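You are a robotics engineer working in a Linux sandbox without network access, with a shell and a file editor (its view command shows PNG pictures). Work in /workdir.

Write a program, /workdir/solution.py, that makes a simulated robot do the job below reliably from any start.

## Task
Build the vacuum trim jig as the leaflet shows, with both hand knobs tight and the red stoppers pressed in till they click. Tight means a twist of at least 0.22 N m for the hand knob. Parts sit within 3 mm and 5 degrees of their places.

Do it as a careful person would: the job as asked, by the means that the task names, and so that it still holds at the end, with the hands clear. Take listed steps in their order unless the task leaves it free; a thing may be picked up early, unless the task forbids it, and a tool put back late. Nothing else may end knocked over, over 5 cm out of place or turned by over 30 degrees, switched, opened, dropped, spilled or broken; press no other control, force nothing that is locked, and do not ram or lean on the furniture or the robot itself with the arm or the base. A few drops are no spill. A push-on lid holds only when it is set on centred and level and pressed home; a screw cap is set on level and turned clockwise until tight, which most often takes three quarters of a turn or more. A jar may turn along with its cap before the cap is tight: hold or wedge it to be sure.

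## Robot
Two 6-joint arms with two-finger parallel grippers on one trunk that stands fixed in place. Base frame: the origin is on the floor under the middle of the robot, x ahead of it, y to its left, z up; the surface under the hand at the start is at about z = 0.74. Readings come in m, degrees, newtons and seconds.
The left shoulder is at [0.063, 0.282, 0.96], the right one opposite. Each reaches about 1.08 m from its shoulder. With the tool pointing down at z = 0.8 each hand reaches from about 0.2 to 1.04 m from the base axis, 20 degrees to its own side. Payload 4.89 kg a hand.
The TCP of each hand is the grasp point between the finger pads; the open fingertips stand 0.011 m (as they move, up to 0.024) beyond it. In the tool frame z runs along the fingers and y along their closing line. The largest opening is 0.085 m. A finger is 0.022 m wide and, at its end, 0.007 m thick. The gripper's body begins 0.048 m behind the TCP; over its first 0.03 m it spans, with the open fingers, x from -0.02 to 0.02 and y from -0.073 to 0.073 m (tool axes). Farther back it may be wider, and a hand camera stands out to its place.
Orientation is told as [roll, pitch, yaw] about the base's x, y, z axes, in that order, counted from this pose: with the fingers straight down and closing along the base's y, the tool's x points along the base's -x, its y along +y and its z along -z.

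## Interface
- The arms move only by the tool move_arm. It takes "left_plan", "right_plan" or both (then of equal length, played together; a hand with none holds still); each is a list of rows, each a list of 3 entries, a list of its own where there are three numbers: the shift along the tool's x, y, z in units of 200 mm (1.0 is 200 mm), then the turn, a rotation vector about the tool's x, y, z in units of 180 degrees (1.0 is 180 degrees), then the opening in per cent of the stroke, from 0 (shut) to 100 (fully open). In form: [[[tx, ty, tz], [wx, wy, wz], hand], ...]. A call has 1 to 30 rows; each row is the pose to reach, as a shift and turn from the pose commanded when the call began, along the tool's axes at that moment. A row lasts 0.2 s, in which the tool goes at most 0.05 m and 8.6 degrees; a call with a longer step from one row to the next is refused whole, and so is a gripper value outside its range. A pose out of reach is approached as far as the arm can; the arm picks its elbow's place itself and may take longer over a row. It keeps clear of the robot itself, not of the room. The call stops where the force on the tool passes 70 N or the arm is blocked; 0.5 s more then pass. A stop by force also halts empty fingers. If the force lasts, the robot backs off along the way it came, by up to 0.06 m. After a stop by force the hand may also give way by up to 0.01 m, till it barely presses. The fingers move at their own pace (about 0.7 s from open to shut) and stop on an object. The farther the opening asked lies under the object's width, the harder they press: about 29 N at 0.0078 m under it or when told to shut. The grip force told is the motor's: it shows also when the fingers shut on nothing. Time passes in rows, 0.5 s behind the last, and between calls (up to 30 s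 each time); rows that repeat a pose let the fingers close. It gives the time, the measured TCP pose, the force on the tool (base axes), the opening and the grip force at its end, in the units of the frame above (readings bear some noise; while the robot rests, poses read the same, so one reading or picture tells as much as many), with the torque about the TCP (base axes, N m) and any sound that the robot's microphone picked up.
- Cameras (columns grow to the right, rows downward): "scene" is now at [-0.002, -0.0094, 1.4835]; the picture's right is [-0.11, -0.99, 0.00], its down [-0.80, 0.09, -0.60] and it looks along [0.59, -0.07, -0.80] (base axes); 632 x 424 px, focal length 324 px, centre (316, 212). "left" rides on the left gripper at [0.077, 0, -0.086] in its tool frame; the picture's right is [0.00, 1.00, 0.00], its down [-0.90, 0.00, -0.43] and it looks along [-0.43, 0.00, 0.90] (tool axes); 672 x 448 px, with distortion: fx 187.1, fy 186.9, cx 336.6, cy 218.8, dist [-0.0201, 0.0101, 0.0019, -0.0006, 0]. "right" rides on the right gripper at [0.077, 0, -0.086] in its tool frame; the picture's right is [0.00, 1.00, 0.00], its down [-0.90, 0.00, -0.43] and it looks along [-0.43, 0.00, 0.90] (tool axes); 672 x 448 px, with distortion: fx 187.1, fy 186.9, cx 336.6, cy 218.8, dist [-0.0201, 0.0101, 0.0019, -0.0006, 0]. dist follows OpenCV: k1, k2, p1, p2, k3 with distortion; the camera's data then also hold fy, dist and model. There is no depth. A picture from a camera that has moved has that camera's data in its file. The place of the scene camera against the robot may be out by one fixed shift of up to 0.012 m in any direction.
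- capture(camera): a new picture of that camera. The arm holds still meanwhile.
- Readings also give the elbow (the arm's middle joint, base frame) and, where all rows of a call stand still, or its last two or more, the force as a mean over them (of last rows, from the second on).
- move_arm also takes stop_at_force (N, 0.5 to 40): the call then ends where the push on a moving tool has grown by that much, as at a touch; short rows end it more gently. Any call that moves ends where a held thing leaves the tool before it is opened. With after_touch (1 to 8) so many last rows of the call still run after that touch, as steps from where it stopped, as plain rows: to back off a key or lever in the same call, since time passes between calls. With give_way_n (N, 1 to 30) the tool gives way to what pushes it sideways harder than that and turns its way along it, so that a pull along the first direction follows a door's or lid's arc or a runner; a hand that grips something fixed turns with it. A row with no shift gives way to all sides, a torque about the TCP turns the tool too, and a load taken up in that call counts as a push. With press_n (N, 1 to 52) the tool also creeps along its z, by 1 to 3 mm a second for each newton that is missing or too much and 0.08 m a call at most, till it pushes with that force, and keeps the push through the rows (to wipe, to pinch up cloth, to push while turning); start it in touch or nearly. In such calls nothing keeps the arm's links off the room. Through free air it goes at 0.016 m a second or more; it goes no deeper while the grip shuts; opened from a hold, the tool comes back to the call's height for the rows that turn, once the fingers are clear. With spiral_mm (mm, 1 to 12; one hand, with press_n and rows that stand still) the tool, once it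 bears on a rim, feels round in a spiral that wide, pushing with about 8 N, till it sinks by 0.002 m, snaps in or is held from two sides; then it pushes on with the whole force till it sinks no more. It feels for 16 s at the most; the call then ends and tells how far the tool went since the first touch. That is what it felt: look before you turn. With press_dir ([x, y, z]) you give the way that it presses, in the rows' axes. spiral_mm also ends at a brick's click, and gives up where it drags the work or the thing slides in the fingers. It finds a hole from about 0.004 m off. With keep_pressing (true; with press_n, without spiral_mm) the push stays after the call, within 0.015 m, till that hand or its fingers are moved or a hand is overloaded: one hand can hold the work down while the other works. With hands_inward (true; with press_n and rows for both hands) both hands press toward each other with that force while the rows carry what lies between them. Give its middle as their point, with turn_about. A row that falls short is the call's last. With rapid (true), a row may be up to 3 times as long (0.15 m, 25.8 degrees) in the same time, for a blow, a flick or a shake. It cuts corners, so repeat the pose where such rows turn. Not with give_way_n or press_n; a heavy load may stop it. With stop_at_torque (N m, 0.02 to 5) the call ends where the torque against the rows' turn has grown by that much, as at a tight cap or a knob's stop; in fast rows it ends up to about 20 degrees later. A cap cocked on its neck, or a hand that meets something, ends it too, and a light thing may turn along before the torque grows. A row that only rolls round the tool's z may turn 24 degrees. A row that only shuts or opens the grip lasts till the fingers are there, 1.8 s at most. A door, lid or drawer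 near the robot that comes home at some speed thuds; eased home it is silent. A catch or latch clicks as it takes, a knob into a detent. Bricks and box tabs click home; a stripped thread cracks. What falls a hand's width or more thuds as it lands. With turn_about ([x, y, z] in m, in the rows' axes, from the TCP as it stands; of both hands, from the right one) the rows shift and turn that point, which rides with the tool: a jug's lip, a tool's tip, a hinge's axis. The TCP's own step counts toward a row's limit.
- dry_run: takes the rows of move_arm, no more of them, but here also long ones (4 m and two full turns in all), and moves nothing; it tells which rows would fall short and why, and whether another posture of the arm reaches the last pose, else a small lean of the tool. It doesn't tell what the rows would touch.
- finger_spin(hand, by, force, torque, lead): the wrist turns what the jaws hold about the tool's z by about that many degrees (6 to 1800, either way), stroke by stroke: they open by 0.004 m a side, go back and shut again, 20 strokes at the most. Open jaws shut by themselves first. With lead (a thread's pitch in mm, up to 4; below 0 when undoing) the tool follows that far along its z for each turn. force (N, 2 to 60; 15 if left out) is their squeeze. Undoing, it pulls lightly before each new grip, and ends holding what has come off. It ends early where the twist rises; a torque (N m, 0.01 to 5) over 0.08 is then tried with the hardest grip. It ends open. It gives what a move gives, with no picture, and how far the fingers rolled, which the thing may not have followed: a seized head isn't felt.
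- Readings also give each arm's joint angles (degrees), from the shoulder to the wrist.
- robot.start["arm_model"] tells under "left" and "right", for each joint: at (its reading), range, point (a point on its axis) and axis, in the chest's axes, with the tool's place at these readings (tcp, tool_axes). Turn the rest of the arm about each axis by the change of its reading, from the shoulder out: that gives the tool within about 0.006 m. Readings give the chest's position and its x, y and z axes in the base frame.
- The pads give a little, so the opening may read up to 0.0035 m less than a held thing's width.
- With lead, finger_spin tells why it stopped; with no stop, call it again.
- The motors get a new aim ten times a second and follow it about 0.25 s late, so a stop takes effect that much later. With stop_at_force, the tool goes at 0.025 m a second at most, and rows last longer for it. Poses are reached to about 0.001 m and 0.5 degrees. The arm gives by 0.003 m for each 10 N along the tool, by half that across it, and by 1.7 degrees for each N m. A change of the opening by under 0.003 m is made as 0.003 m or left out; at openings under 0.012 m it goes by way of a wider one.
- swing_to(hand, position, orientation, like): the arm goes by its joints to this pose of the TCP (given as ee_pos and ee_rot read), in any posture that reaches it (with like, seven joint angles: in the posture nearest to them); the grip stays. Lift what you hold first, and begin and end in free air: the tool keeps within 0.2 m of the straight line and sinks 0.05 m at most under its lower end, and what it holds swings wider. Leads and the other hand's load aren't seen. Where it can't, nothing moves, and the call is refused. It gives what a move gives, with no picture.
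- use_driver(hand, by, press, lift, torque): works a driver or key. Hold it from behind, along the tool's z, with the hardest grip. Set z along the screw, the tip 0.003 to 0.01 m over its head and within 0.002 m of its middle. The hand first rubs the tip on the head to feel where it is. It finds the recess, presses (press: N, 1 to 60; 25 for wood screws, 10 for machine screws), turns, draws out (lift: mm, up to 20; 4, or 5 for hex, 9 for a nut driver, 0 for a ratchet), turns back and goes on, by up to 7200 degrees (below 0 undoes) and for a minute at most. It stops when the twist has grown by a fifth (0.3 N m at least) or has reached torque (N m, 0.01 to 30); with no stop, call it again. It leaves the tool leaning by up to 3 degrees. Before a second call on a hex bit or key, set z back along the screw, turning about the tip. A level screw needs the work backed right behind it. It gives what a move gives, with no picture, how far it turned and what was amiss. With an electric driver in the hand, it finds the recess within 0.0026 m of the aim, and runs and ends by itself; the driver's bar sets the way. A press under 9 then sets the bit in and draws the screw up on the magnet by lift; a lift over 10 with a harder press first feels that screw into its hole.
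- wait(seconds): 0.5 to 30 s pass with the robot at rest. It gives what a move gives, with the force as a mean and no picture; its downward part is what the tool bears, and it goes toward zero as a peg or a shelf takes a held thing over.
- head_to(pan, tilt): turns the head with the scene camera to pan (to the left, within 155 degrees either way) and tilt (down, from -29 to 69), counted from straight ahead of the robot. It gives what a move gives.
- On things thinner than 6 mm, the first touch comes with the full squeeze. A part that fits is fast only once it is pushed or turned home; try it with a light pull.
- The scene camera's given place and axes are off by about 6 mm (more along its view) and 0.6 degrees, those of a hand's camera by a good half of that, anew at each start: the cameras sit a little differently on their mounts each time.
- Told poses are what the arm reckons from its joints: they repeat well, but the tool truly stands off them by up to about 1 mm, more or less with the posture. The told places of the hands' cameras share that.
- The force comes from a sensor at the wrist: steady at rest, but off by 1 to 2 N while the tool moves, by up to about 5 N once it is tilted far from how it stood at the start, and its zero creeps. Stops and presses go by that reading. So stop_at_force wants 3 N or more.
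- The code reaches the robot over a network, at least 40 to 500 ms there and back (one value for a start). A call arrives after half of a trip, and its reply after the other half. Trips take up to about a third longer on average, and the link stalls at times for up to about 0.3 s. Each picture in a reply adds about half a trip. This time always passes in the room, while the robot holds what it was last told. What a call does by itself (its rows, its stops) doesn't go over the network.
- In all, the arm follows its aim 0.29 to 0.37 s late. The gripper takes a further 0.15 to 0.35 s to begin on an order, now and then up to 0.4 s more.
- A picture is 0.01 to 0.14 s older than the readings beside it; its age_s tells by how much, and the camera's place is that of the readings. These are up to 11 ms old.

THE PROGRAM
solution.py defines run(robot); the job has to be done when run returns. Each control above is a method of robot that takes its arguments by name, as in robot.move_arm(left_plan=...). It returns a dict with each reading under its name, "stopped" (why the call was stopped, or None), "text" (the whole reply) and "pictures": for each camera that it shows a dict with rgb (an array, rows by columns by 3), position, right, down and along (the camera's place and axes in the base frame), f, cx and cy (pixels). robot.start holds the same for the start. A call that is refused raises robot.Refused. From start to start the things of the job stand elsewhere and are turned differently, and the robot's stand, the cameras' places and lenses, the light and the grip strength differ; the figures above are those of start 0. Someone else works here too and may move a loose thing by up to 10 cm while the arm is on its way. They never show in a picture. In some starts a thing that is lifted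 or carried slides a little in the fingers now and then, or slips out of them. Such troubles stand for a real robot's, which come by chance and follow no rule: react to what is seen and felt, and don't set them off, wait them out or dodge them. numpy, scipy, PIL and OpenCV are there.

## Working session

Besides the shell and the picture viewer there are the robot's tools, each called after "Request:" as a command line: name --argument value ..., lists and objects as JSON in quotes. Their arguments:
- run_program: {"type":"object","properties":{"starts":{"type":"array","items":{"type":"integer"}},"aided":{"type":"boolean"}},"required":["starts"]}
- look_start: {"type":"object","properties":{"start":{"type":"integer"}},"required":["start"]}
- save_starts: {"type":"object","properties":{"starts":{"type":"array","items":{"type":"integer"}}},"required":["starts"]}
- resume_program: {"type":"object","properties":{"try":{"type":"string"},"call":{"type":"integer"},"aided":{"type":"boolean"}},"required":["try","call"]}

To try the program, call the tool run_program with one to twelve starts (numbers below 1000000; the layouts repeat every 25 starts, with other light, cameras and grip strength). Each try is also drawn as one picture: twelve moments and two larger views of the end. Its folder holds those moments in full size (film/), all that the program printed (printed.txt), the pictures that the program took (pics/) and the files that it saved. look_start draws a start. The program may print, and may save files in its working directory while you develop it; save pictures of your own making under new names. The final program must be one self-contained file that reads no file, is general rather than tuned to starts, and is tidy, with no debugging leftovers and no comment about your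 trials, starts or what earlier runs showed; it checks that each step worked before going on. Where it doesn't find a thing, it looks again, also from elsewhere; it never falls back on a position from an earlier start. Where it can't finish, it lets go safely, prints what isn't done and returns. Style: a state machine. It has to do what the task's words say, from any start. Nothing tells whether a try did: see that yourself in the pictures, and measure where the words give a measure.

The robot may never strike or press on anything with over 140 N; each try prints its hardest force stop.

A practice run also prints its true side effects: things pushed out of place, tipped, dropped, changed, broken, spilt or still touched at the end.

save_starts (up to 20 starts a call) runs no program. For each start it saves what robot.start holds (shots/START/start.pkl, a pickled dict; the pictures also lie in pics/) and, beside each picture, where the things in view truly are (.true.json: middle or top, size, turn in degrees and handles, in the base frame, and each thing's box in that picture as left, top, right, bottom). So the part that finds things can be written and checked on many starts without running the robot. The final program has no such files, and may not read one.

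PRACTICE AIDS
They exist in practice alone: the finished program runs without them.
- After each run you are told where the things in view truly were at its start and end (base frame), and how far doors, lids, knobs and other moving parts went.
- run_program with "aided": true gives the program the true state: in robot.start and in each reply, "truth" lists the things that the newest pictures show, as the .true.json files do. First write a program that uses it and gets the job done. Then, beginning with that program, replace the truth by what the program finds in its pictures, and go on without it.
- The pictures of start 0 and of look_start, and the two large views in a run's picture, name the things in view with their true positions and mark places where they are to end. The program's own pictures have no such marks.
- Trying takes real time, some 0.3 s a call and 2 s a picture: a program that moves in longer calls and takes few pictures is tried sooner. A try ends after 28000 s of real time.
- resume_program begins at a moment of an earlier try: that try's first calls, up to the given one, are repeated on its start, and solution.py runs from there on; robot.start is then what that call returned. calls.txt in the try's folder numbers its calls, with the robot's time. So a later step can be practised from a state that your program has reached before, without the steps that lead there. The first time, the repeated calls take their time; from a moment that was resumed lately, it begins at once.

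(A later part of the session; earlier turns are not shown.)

Request:
run_program --starts '[1,2,3,4,5,6,7,8,9,10,11,12]' --aided true

```text
start 1: the program ran to its end; ended at 67 s after 54 calls; force stops 0; side effects: none; picture: runs/008_start1/film.png
truly, at the start (base frame, m): jig base middle [0.553, 0.55, 0.797], turned -90.0 degrees; long wall middle [0.494, 0.825, 0.771], turned -6.0 degrees; long wall middle [0.503, 0.777, 0.771], turned 0.0 degrees; plain end wall middle [0.776, 0.308, 0.767], turned 87.0 degrees; holed baffle middle [0.342, 0.255, 0.767], turned -1.0 degrees; hose end wall middle [0.499, 0.322, 0.767], turned 74.0 degrees; fiber gasket middle [0.486, 0.981, 0.756], turned -22.0 degrees; resin nest middle [0.556, 0.075, 0.754], turned -85.0 degrees; crown block middle [0.397, 0.255, 0.751], turned -78.0 degrees; dowel pin middle [0.488, 0.749, 0.757], turned 22.0 degrees; spacer ring middle [0.358, 0.706, 0.764], turned 106.0 degrees; tooling ball middle [0.357, 0.634, 0.765], turned -90.0 degrees; flanged bushing middle [0.408, 0.339, 0.752], turned 137.0 degrees; dowel pin middle [0.416, 0.743, 0.757], turned 7.0 degrees; spacer ring middle [0.4, 0.612, 0.764], turned -168.0 degrees; tooling ball middle [0.306, 0.62, 0.76], turned -24.0 degrees
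truly, at the end (base frame, m): jig base middle [0.553, 0.55, 0.797], turned -90.0 degrees; long wall middle [0.494, 0.825, 0.771], turned -6.0 degrees; long wall middle [0.503, 0.777, 0.771], turned 0.0 degrees; plain end wall middle [0.776, 0.308, 0.767], turned 87.0 degrees; holed baffle middle [0.342, 0.255, 0.767], turned -1.0 degrees; hose end wall middle [0.499, 0.322, 0.767], turned 74.0 degrees; fiber gasket middle [0.486, 0.981, 0.756], turned -22.0 degrees; resin nest middle [0.556, 0.075, 0.754], turned -85.0 degrees; crown block middle [0.397, 0.255, 0.751], turned -78.0 degrees; dowel pin middle [0.488, 0.749, 0.757], turned 22.0 degrees; flanged bushing middle [0.408, 0.339, 0.752], turned 137.0 degrees; hand knob middle [0.585, 0.284, 0.749], turned 145.0 degrees; small parts board middle [0.381, 0.55, 0.752], turned -90.0 degrees

start 2: the program ran to its end; ended at 69 s after 61 calls; force stops 0; side effects: none; picture: runs/008_start2/film.png
truly, at the start (base frame, m): jig base middle [0.815, 0.104, 0.797], turned -135.0 degrees; long wall middle [1.001, 0.35, 0.771], turned -50.0 degrees; long wall middle [0.967, 0.279, 0.771], turned -43.0 degrees; plain end wall middle [0.691, -0.159, 0.767], turned -42.0 degrees; holed baffle middle [0.664, -0.089, 0.767], turned 142.0 degrees; hose end wall middle [0.599, -0.034, 0.767], turned 132.0 degrees; fiber gasket middle [1.098, 0.415, 0.756], turned -50.0 degrees; resin nest middle [0.438, -0.18, 0.754], turned -100.0 degrees; crown block middle [0.526, 0.056, 0.751], turned -112.0 degrees; dowel pin middle [0.899, 0.47, 0.757], turned -58.0 degrees; spacer ring middle [0.955, 0.464, 0.75], turned -59.0 degrees; tooling ball middle [0.837, 0.397, 0.76], turned 87.0 degrees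; flanged bushing middle [0.443, 0.084, 0.752], turned -139.0 degrees; dowel pin middle [0.856, 0.328, 0.757], turned 178.0 degrees; spacer ring middle [0.591, 0.212, 0.745], turned -26.0 degrees; tooling ball middle [0.632, 0.25, 0.76], turned 32.0 degrees
truly, at the end (base frame, m): jig base middle [0.815, 0.104, 0.797], turned -135.0 degrees; long wall middle [1.001, 0.35, 0.771], turned -50.0 degrees; long wall middle [0.967, 0.279, 0.771], turned -43.0 degrees; plain end wall middle [0.691, -0.159, 0.767], turned -42.0 degrees; holed baffle middle [0.664, -0.089, 0.767], turned 142.0 degrees; hose end wall middle [0.599, -0.034, 0.767], turned 132.0 degrees; fiber gasket middle [1.098, 0.415, 0.756], turned -50.0 degrees; resin nest middle [0.438, -0.18, 0.754], turned -100.0 degrees; crown block middle [0.526, 0.056, 0.751], turned -112.0 degrees; tooling ball middle [0.837, 0.397, 0.76], turned 87.0 degrees; flanged bushing middle [0.443, 0.084, 0.752], turned -139.0 degrees; spacer ring middle [0.591, 0.212, 0.745], turned -26.0 degrees; tooling ball middle [0.632, 0.25, 0.76], turned 32.0 degrees; flanged bushing middle [0.612, 0.109, 0.756], turned -135.0 degrees; hand knob middle [0.738, 0.211, 0.768], turned -173.0 degrees; port stopper middle [0.594, 0.031, 0.75], turned 19.0 degrees

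start 3: the program ran to its end; ended at 70 s after 61 calls; force stops 0; side effects: none; picture: runs/008_start3/film.png
truly, at the start (base frame, m): jig base middle [0.849, -0.068, 0.797], turned 48.0 degrees; long wall middle [1.004, 0.191, 0.771], turned -43.0 degrees; long wall middle [1.0, 0.099, 0.771], turned -54.0 degrees; plain end wall middle [0.728, -0.314, 0.767], turned 128.0 degrees; holed baffle middle [0.562, -0.236, 0.767], turned -108.0 degrees; hose end wall middle [0.666, -0.384, 0.767], turned 43.0 degrees; fiber gasket middle [1.102, 0.272, 0.756], turned -39.0 degrees; resin nest middle [0.441, -0.279, 0.754], turned -47.0 degrees; crown block middle [0.54, -0.092, 0.751], turned -14.0 degrees; dowel pin middle [0.811, 0.283, 0.757], turned 84.0 degrees; tooling ball middle [0.832, 0.246, 0.76], turned 161.0 degrees; flanged bushing middle [0.706, -0.229, 0.752], turned 154.0 degrees; dowel pin middle [0.859, 0.124, 0.757], turned 136.0 degrees; spacer ring middle [0.764, 0.193, 0.764], turned -17.0 degrees; tooling ball middle [0.865, 0.33, 0.76], turned -120.0 degrees; flanged bushing middle [0.756, 0.039, 0.752], turned -34.0 degrees
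truly, at the end (base frame, m): jig base middle [0.849, -0.068, 0.797], turned 48.0 degrees; long wall middle [1.004, 0.191, 0.771], turned -43.0 degrees; long wall middle [1.0, 0.099, 0.771], turned -54.0 degrees; plain end wall middle [0.728, -0.314, 0.767], turned 128.0 degrees; holed baffle middle [0.562, -0.236, 0.767], turned -108.0 degrees; hose end wall middle [0.666, -0.384, 0.767], turned 43.0 degrees; fiber gasket middle [1.102, 0.272, 0.756], turned -39.0 degrees; resin nest middle [0.441, -0.279, 0.754], turned -47.0 degrees; crown block middle [0.54, -0.092, 0.751], turned -14.0 degrees; flanged bushing middle [0.706, -0.229, 0.752], turned 154.0 degrees; spacer ring middle [0.764, 0.193, 0.764], turned -17.0 degrees; tooling ball middle [0.865, 0.33, 0.76], turned -120.0 degrees; flanged bushing middle [0.756, 0.039, 0.752], turned -34.0 degrees; hand knob middle [0.683, 0.115, 0.769], turned 10.0 degrees; hand knob middle [0.605, 0.047, 0.768], turned 104.0 degrees; g clamp middle [0.727, -0.571, 0.753], turned -123.0 degrees

start 4: the program ran to its end; ended at 61 s after 54 calls; force stops 0; side effects: none; picture: runs/008_start4/film.png
truly, at the start (base frame, m): jig base middle [0.553, 0.5, 0.797], turned -90.0 degrees; long wall middle [0.529, 0.802, 0.771], turned -2.0 degrees; long wall middle [0.503, 0.727, 0.771], turned 0.0 degrees; plain end wall middle [0.654, 0.208, 0.767], turned 12.0 degrees; holed baffle middle [0.683, 0.414, 0.767], turned 173.0 degrees; hose end wall middle [0.512, 0.221, 0.767], turned 115.0 degrees; fiber gasket middle [0.611, 0.936, 0.756], turned 8.0 degrees; resin nest middle [0.576, 0.025, 0.754], turned 179.0 degrees; crown block middle [0.347, 0.226, 0.751], turned 69.0 degrees;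 dowel pin middle [0.526, 0.765, 0.757], turned 137.0 degrees; spacer ring middle [0.34, 0.717, 0.745], turned 93.0 degrees; tooling ball middle [0.314, 0.776, 0.76], turned -7.0 degrees; flanged bushing middle [0.415, 0.279, 0.752], turned -166.0 degrees; dowel pin middle [0.437, 0.607, 0.757], turned -76.0 degrees; spacer ring middle [0.679, 0.528, 0.745], turned -131.0 degrees; tooling ball middle [0.5, 0.698, 0.76], turned -88.0 degrees
truly, at the end (base frame, m): jig base middle [0.553, 0.5, 0.797], turned -90.0 degrees; long wall middle [0.529, 0.802, 0.771], turned -2.0 degrees; long wall middle [0.503, 0.727, 0.771], turned 0.0 degrees; plain end wall middle [0.654, 0.208, 0.767], turned 12.0 degrees; holed baffle middle [0.683, 0.414, 0.767], turned 173.0 degrees; hose end wall middle [0.512, 0.221, 0.767], turned 115.0 degrees; fiber gasket middle [0.611, 0.936, 0.756], turned 8.0 degrees; resin nest middle [0.576, 0.025, 0.754], turned 179.0 degrees; crown block middle [0.347, 0.226, 0.751], turned 69.0 degrees; flanged bushing middle [0.415, 0.279, 0.752], turned -166.0 degrees; spacer ring middle [0.679, 0.528, 0.745], turned -131.0 degrees; tooling ball middle [0.5, 0.698, 0.76], turned -88.0 degrees; flanged bushing middle [0.32, 0.38, 0.752], turned 113.0 degrees; port stopper middle [0.329, 0.125, 0.75], turned 102.0 degrees; small parts board middle [0.381, 0.5, 0.752], turned -90.0 degrees; gasket rest middle [0.611, 0.936, 0.747], turned -82.0 degrees

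start 5: the program ran to its end; ended at 79 s after 61 calls; force stops 0; side effects: none; picture: runs/008_start5/film.png
truly, at the start (base frame, m): jig base middle [0.851, 0.139, 0.797], turned -135.0 degrees; long wall middle [0.987, 0.431, 0.771], turned -51.0 degrees; long wall middle [0.931, 0.388, 0.771], turned -46.0 degrees; plain end wall middle [0.723, -0.094, 0.767], turned -127.0 degrees; holed baffle middle [0.693, -0.214, 0.767], turned -15.0 degrees; hose end wall middle [0.61, -0.027, 0.767], turned -131.0 degrees; fiber gasket middle [1.099, 0.472, 0.756], turned -46.0 degrees; resin nest middle [0.46, -0.143, 0.754], turned -24.0 degrees; crown block middle [0.538, 0.119, 0.751], turned 76.0 degrees; dowel pin middle [0.769, 0.407, 0.757], turned 172.0 degrees; spacer ring middle [0.643, 0.15, 0.764], turned -81.0 degrees; tooling ball middle [0.709, 0.366, 0.76], turned 85.0 degrees; flanged bushing middle [0.596, 0.216, 0.752], turned 36.0 degrees; dowel pin middle [0.698, 0.327, 0.757], turned -85.0 degrees; tooling ball middle [0.817, 0.261, 0.756], turned -142.0 degrees; flanged bushing middle [0.661, 0.301, 0.752], turned 58.0 degrees
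truly, at the end (base frame, m): jig base middle [0.851, 0.139, 0.797], turned -135.0 degrees; long wall middle [0.987, 0.431, 0.771], turned -51.0 degrees; long wall middle [0.931, 0.388, 0.771], turned -46.0 degrees; plain end wall middle [0.723, -0.094, 0.767], turned -127.0 degrees; holed baffle middle [0.693, -0.214, 0.767], turned -15.0 degrees; hose end wall middle [0.61, -0.027, 0.767], turned -131.0 degrees; fiber gasket middle [1.099, 0.472, 0.756], turned -46.0 degrees; resin nest middle [0.46, -0.143, 0.754], turned -24.0 degrees; crown block middle [0.538, 0.119, 0.751], turned 76.0 degrees; spacer ring middle [0.643, 0.15, 0.764], turned -81.0 degrees; tooling ball middle [0.709, 0.366, 0.76], turned 85.0 degrees; flanged bushing middle [0.596, 0.216, 0.752], turned 36.0 degrees; tooling ball middle [0.817, 0.261, 0.756], turned -142.0 degrees; flanged bushing middle [0.661, 0.301, 0.752], turned 58.0 degrees; hand knob middle [0.709, 0.244, 0.768], turned 78.0 degrees; port stopper middle [0.686, -0.025, 0.75], turned 36.0 degrees

start 6: the program ran to its end; ended at 75 s after 61 calls; force stops 0; side effects: none; picture: runs/008_start6/film.png
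truly, at the start (base frame, m): jig base middle [0.815, 0.033, 0.797], turned -135.0 degrees; long wall middle [0.994, 0.276, 0.771], turned -48.0 degrees; long wall middle [0.91, 0.254, 0.771], turned -55.0 degrees; plain end wall middle [0.727, -0.217, 0.767], turned -130.0 degrees; holed baffle middle [0.985, -0.022, 0.767], turned 118.0 degrees; hose end wall middle [0.596, -0.107, 0.767], turned -133.0 degrees; fiber gasket middle [1.045, 0.394, 0.756], turned -58.0 degrees; resin nest middle [0.488, -0.243, 0.754], turned -44.0 degrees; crown block middle [0.531, -0.036, 0.751], turned -135.0 degrees; dowel pin middle [0.643, 0.221, 0.757], turned -23.0 degrees; spacer ring middle [0.734, 0.219, 0.764], turned -84.0 degrees; tooling ball middle [0.869, 0.389, 0.76], turned -91.0 degrees; flanged bushing middle [0.559, 0.104, 0.752], turned -114.0 degrees; dowel pin middle [0.764, 0.314, 0.757], turned 93.0 degrees; spacer ring middle [0.764, 0.247, 0.764], turned 59.0 degrees; tooling ball middle [0.628, 0.178, 0.76], turned 28.0 degrees
truly, at the end (base frame, m): jig base middle [0.815, 0.033, 0.797], turned -135.0 degrees; long wall middle [0.994, 0.276, 0.771], turned -48.0 degrees; long wall middle [0.91, 0.254, 0.771], turned -55.0 degrees; plain end wall middle [0.727, -0.217, 0.767], turned -130.0 degrees; holed baffle middle [0.985, -0.022, 0.767], turned 118.0 degrees; hose end wall middle [0.596, -0.107, 0.767], turned -133.0 degrees; fiber gasket middle [1.045, 0.394, 0.756], turned -58.0 degrees; resin nest middle [0.488, -0.243, 0.754], turned -44.0 degrees; crown block middle [0.531, -0.036, 0.751], turned -135.0 degrees; flanged bushing middle [0.559, 0.104, 0.752], turned -114.0 degrees; flanged bushing middle [0.497, 0.007, 0.752], turned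 -50.0 degrees; hand knob middle [0.625, 0.059, 0.768], turned 109.0 degrees; hand knob middle [0.781, 0.196, 0.768], turned -130.0 degrees

start 7: the program ran to its end; ended at 72 s after 61 calls; force stops 0; side effects: none; picture: runs/008_start7/film.png
truly, at the start (base frame, m): jig base middle [0.851, 0.139, 0.797], turned -135.0 degrees; long wall middle [1.023, 0.357, 0.771], turned -44.0 degrees; long wall middle [1.007, 0.297, 0.771], turned -38.0 degrees; plain end wall middle [0.669, -0.1, 0.767], turned 25.0 degrees; holed baffle middle [0.823, -0.152, 0.767], turned 9.0 degrees; hose end wall middle [0.691, -0.018, 0.767], turned -119.0 degrees; fiber gasket middle [1.086, 0.483, 0.756], turned -40.0 degrees; resin nest middle [0.493, -0.207, 0.754], turned -32.0 degrees; crown block middle [0.561, 0.068, 0.751], turned -135.0 degrees; dowel pin middle [0.649, 0.274, 0.757], turned -119.0 degrees; spacer ring middle [0.895, 0.482, 0.745], turned -9.0 degrees; tooling ball middle [0.79, 0.437, 0.76], turned 88.0 degrees; flanged bushing middle [0.733, 0.358, 0.752], turned -107.0 degrees; dowel pin middle [0.838, 0.439, 0.757], turned -170.0 degrees; spacer ring middle [0.847, -0.075, 0.745], turned -176.0 degrees; tooling ball middle [0.884, 0.434, 0.76], turned -16.0 degrees
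truly, at the end (base frame, m): jig base middle [0.851, 0.139, 0.797], turned -135.0 degrees; long wall middle [1.023, 0.357, 0.771], turned -44.0 degrees; long wall middle [1.007, 0.297, 0.771], turned -38.0 degrees; plain end wall middle [0.669, -0.1, 0.767], turned 25.0 degrees; holed baffle middle [0.823, -0.152, 0.767], turned 9.0 degrees; hose end wall middle [0.691, -0.018, 0.767], turned -119.0 degrees; fiber gasket middle [1.086, 0.483, 0.756], turned -40.0 degrees; resin nest middle [0.493, -0.207, 0.754], turned -32.0 degrees; crown block middle [0.561, 0.068, 0.751], turned -135.0 degrees; flanged bushing middle [0.733, 0.358, 0.752], turned -107.0 degrees; spacer ring middle [0.847, -0.075, 0.745], turned -176.0 degrees; flanged bushing middle [0.471, 0.071, 0.752], turned -14.0 degrees; hand knob middle [0.667, 0.179, 0.768], turned 129.0 degrees; hand knob middle [0.575, 0.13, 0.755], turned 57.0 degrees

start 8: the program ran to its end; ended at 90 s after 61 calls; force stops 0; side effects: none; picture: runs/008_start8/film.png
truly, at the start (base frame, m): jig base middle [0.815, 0.033, 0.797], turned -135.0 degrees; long wall middle [0.967, 0.273, 0.771], turned -51.0 degrees; long wall middle [0.987, 0.15, 0.771], turned -44.0 degrees; plain end wall middle [0.831, -0.321, 0.767], turned -85.0 degrees; holed baffle middle [0.681, -0.209, 0.767], turned 118.0 degrees; hose end wall middle [0.588, -0.088, 0.767], turned 133.0 degrees; fiber gasket middle [1.101, 0.304, 0.756], turned -38.0 degrees; resin nest middle [0.478, -0.297, 0.754], turned -12.0 degrees; crown block middle [0.513, -0.035, 0.751], turned 165.0 degrees; dowel pin middle [0.835, 0.333, 0.757], turned 92.0 degrees; spacer ring middle [0.773, 0.343, 0.745], turned -164.0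 degrees; tooling ball middle [0.561, 0.117, 0.76], turned 35.0 degrees; flanged bushing middle [0.596, 0.152, 0.752], turned 167.0 degrees; dowel pin middle [0.874, 0.275, 0.757], turned 41.0 degrees; spacer ring middle [0.639, 0.204, 0.745], turned -40.0 degrees; tooling ball middle [0.753, 0.307, 0.76], turned 58.0 degrees
truly, at the end (base frame, m): jig base middle [0.815, 0.033, 0.797], turned -135.0 degrees; long wall middle [0.967, 0.273, 0.771], turned -51.0 degrees; long wall middle [0.987, 0.15, 0.771], turned -44.0 degrees; plain end wall middle [0.831, -0.321, 0.767], turned -85.0 degrees; holed baffle middle [0.681, -0.209, 0.767], turned 118.0 degrees; hose end wall middle [0.588, -0.088, 0.767], turned 133.0 degrees; fiber gasket middle [1.101, 0.304, 0.756], turned -38.0 degrees; resin nest middle [0.478, -0.297, 0.754], turned -12.0 degrees; crown block middle [0.513, -0.035, 0.751], turned 165.0 degrees; spacer ring middle [0.773, 0.343, 0.745], turned -164.0 degrees; tooling ball middle [0.561, 0.117, 0.76], turned 35.0 degrees; flanged bushing middle [0.596, 0.152, 0.752], turned 167.0 degrees; spacer ring middle [0.639, 0.204, 0.745], turned -40.0 degrees; tooling ball middle [0.753, 0.307, 0.76], turned 58.0 degrees; flanged bushing middle [0.612, 0.039, 0.756], turned -135.0 degrees; hand knob middle [0.451, -0.024, 0.756], turned 103.0 degrees

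start 9: the program ran to its end; ended at 80 s after 61 calls; force stops 0; side effects: none; picture: runs/008_start9/film.png
truly, at the start (base frame, m): jig base middle [0.553, 0.2, 0.797], turned -90.0 degrees; long wall middle [0.511, 0.482, 0.771], turned 7.0 degrees; long wall middle [0.421, 0.41, 0.771], turned -178.0 degrees; plain end wall middle [0.682, -0.028, 0.767], turned 105.0 degrees; holed baffle middle [0.577, -0.057, 0.767], turned 174.0 degrees; hose end wall middle [0.523, -0.064, 0.767], turned 179.0 degrees; fiber gasket middle [0.502, 0.618, 0.756], turned -17.0 degrees; resin nest middle [0.527, -0.219, 0.754], turned 172.0 degrees; crown block middle [0.398, -0.055, 0.751], turned -90.0 degrees; dowel pin middle [0.358, 0.448, 0.757], turned 97.0 degrees; spacer ring middle [0.417, 0.006, 0.745], turned -120.0 degrees; tooling ball middle [0.314, 0.327, 0.76], turned 171.0 degrees; flanged bushing middle [0.311, 0.061, 0.752], turned 49.0 degrees; dowel pin middle [0.32, 0.527, 0.757], turned -119.0 degrees; spacer ring middle [0.385, 0.111, 0.764], turned 42.0 degrees; tooling ball middle [0.672, 0.3, 0.76], turned 51.0 degrees
truly, at the end (base frame, m): jig base middle [0.553, 0.2, 0.797], turned -90.0 degrees; long wall middle [0.511, 0.482, 0.771], turned 7.0 degrees; long wall middle [0.421, 0.41, 0.771], turned -178.0 degrees; plain end wall middle [0.682, -0.028, 0.767], turned 105.0 degrees; holed baffle middle [0.577, -0.057, 0.767], turned 174.0 degrees; hose end wall middle [0.523, -0.064, 0.767], turned 179.0 degrees; fiber gasket middle [0.502, 0.618, 0.756], turned -17.0 degrees; resin nest middle [0.527, -0.219, 0.754], turned 172.0 degrees; crown block middle [0.398, -0.055, 0.751], turned -90.0 degrees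; spacer ring middle [0.417, 0.006, 0.745], turned -120.0 degrees; tooling ball middle [0.314, 0.327, 0.76], turned 171.0 degrees; flanged bushing middle [0.311, 0.061, 0.752], turned 49.0 degrees; spacer ring middle [0.385, 0.111, 0.764], turned 42.0 degrees; tooling ball middle [0.672, 0.3, 0.76], turned 51.0 degrees; flanged bushing middle [0.342, -0.188, 0.752], turned -85.0 degrees; hand knob middle [0.347, -0.091, 0.749], turned -19.0 degrees

start 10: the program ran to its end; ended at 66 s after 61 calls; force stops 0; side effects: none; picture: runs/008_start10/film.png
truly, at the start (base frame, m): jig base middle [0.503, 0.15, 0.797], turned -90.0 degrees; long wall middle [0.498, 0.432, 0.771], turned -5.0 degrees; long wall middle [0.521, 0.379, 0.771], turned 2.0 degrees; plain end wall middle [0.637, 0.065, 0.767], turned -3.0 degrees; holed baffle middle [0.6, -0.13, 0.767], turned 171.0 degrees; hose end wall middle [0.452, -0.091, 0.767], turned 178.0 degrees; fiber gasket middle [0.425, 0.58, 0.756], turned 2.0 degrees; resin nest middle [0.484, -0.31, 0.754], turned 86.0 degrees; crown block middle [0.358, -0.122, 0.751], turned -5.0 degrees; dowel pin middle [0.289, -0.047, 0.757], turned 79.0 degrees; spacer ring middle [0.285, 0.355, 0.745], turned 157.0 degrees; tooling ball middle [0.397, 0.021, 0.758], turned 34.0 degrees; flanged bushing middle [0.514, -0.11, 0.752], turned -111.0 degrees; dowel pin middle [0.416, 0.493, 0.757], turned 30.0 degrees; spacer ring middle [0.265, 0.076, 0.745], turned -143.0 degrees; tooling ball middle [0.393, 0.291, 0.757], turned 65.0 degrees
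truly, at the end (base frame, m): jig base middle [0.503, 0.15, 0.797], turned -90.0 degrees; long wall middle [0.498, 0.432, 0.771], turned -5.0 degrees; long wall middle [0.521, 0.379, 0.771], turned 2.0 degrees; plain end wall middle [0.637, 0.065, 0.767], turned -3.0 degrees; holed baffle middle [0.6, -0.13, 0.767], turned 171.0 degrees; hose end wall middle [0.452, -0.091, 0.767], turned 178.0 degrees; fiber gasket middle [0.425, 0.58, 0.756], turned 2.0 degrees; resin nest middle [0.484, -0.31, 0.754], turned 86.0 degrees; crown block middle [0.358, -0.122, 0.751], turned -5.0 degrees; spacer ring middle [0.285, 0.355, 0.745], turned 157.0 degrees; tooling ball middle [0.397, 0.021, 0.758], turned 34.0 degrees; flanged bushing middle [0.514, -0.11, 0.752], turned -111.0 degrees; spacer ring middle [0.265, 0.076, 0.745], turned -143.0 degrees; tooling ball middle [0.393, 0.291, 0.757], turned 65.0 degrees; flanged bushing middle [0.533, -0.058, 0.752], turned 79.0 degrees; hand knob middle [0.252, 0.274, 0.749], turned 167.0 degrees

start 11: the program ran to its end; ended at 86 s after 61 calls; force stops 0; side effects: none; picture: runs/008_start11/film.png
truly, at the start (base frame, m): jig base middle [0.603, 0.15, 0.797], turned -90.0 degrees; long wall middle [0.552, 0.443, 0.771], turned 5.0 degrees; long wall middle [0.643, 0.383, 0.771], turned 5.0 degrees; plain end wall middle [0.633, -0.074, 0.767], turned 112.0 degrees; holed baffle middle [0.753, -0.041, 0.767], turned 14.0 degrees; hose end wall middle [0.542, -0.105, 0.767], turned -180.0 degrees; fiber gasket middle [0.5, 0.562, 0.756], turned 8.0 degrees; resin nest middle [0.542, -0.318, 0.754], turned 102.0 degrees; crown block middle [0.4, -0.191, 0.751], turned 102.0 degrees; dowel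 pin middle [0.487, 0.177, 0.757], turned -180.0 degrees; spacer ring middle [0.363, 0.103, 0.745], turned 11.0 degrees; tooling ball middle [0.407, 0.234, 0.765], turned -90.0 degrees; flanged bushing middle [0.358, 0.157, 0.752], turned 179.0 degrees; dowel pin middle [0.378, 0.416, 0.757], turned -161.0 degrees; spacer ring middle [0.483, -0.063, 0.745], turned -32.0 degrees; tooling ball middle [0.414, 0.387, 0.76], turned -46.0 degrees
truly, at the end (base frame, m): jig base middle [0.603, 0.15, 0.797], turned -90.0 degrees; long wall middle [0.552, 0.443, 0.771], turned 5.0 degrees; long wall middle [0.643, 0.383, 0.771], turned 5.0 degrees; plain end wall middle [0.633, -0.074, 0.767], turned 112.0 degrees; holed baffle middle [0.753, -0.041, 0.767], turned 14.0 degrees; hose end wall middle [0.542, -0.105, 0.767], turned -180.0 degrees; fiber gasket middle [0.5, 0.562, 0.756], turned 8.0 degrees; resin nest middle [0.542, -0.318, 0.754], turned 102.0 degrees; crown block middle [0.4, -0.191, 0.751], turned 102.0 degrees; dowel pin middle [0.487, 0.177, 0.757], turned -180.0 degrees; spacer ring middle [0.363, 0.103, 0.745], turned 11.0 degrees; tooling ball middle [0.407, 0.234, 0.765], turned -90.0 degrees; flanged bushing middle [0.358, 0.157, 0.752], turned 179.0 degrees; dowel pin middle [0.378, 0.416, 0.757], turned -161.0 degrees; spacer ring middle [0.483, -0.063, 0.745], turned -32.0 degrees; tooling ball middle [0.414, 0.387, 0.76], turned -46.0 degrees

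start 12: the program ran to its end; ended at 78 s after 61 calls; force stops 0; side effects: none; picture: runs/008_start12/film.png
truly, at the start (base frame, m): jig base middle [0.815, 0.033, 0.797], turned -135.0 degrees; long wall middle [0.982, 0.248, 0.771], turned 138.0 degrees; long wall middle [0.924, 0.23, 0.771], turned -52.0 degrees; plain end wall middle [0.641, -0.268, 0.767], turned 138.0 degrees; holed baffle middle [0.651, -0.17, 0.767], turned 147.0 degrees; hose end wall middle [0.745, -0.285, 0.767], turned -81.0 degrees; fiber gasket middle [1.102, 0.323, 0.756], turned -21.0 degrees; resin nest middle [0.416, -0.227, 0.754], turned 57.0 degrees; crown block middle [0.554, -0.052, 0.751], turned 20.0 degrees; dowel pin middle [0.54, 0.08, 0.757], turned -6.0 degrees; spacer ring middle [0.71, 0.273, 0.745], turned -65.0 degrees; tooling ball middle [0.611, 0.172, 0.76], turned 103.0 degrees; flanged bushing middle [0.615, -0.117, 0.752], turned -63.0 degrees; dowel pin middle [0.533, 0.114, 0.757], turned 44.0 degrees; spacer ring middle [0.782, 0.358, 0.745], turned -17.0 degrees; tooling ball middle [0.866, 0.381, 0.76], turned -83.0 degrees
truly, at the end (base frame, m): jig base middle [0.815, 0.033, 0.797], turned -135.0 degrees; long wall middle [0.982, 0.248, 0.771], turned 138.0 degrees; long wall middle [0.924, 0.23, 0.771], turned -52.0 degrees; plain end wall middle [0.641, -0.268, 0.767], turned 138.0 degrees; holed baffle middle [0.651, -0.17, 0.767], turned 147.0 degrees; hose end wall middle [0.745, -0.285, 0.767], turned -81.0 degrees; fiber gasket middle [1.102, 0.323, 0.756], turned -21.0 degrees; resin nest middle [0.416, -0.227, 0.754], turned 57.0 degrees; crown block middle [0.554, -0.052, 0.751], turned 20.0 degrees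; flanged bushing middle [0.615, -0.117, 0.752], turned -63.0 degrees; flanged bushing middle [0.665, 0.211, 0.752], turned -132.0 degrees; hand knob middle [0.657, 0.152, 0.774], turned -135.0 degrees; hand knob middle [0.762, -0.176, 0.749], turned -133.0 degrees
```

```bash
cd /workdir; tail -qn1 runs/008*/log.txt; grep -l "STOP\|no view" runs/008*/log.txt
```

```text
total real 92.52497982978821
total real 97.57909107208252
total real 105.23419380187988
total real 101.90260195732117
total real 101.63128328323364
total real 108.29574728012085
total real 88.39022326469421
total real 114.7644374370575
total real 111.92418384552002
total real 99.97262692451477
total real 110.99713277816772
total real 106.4250078201294
```

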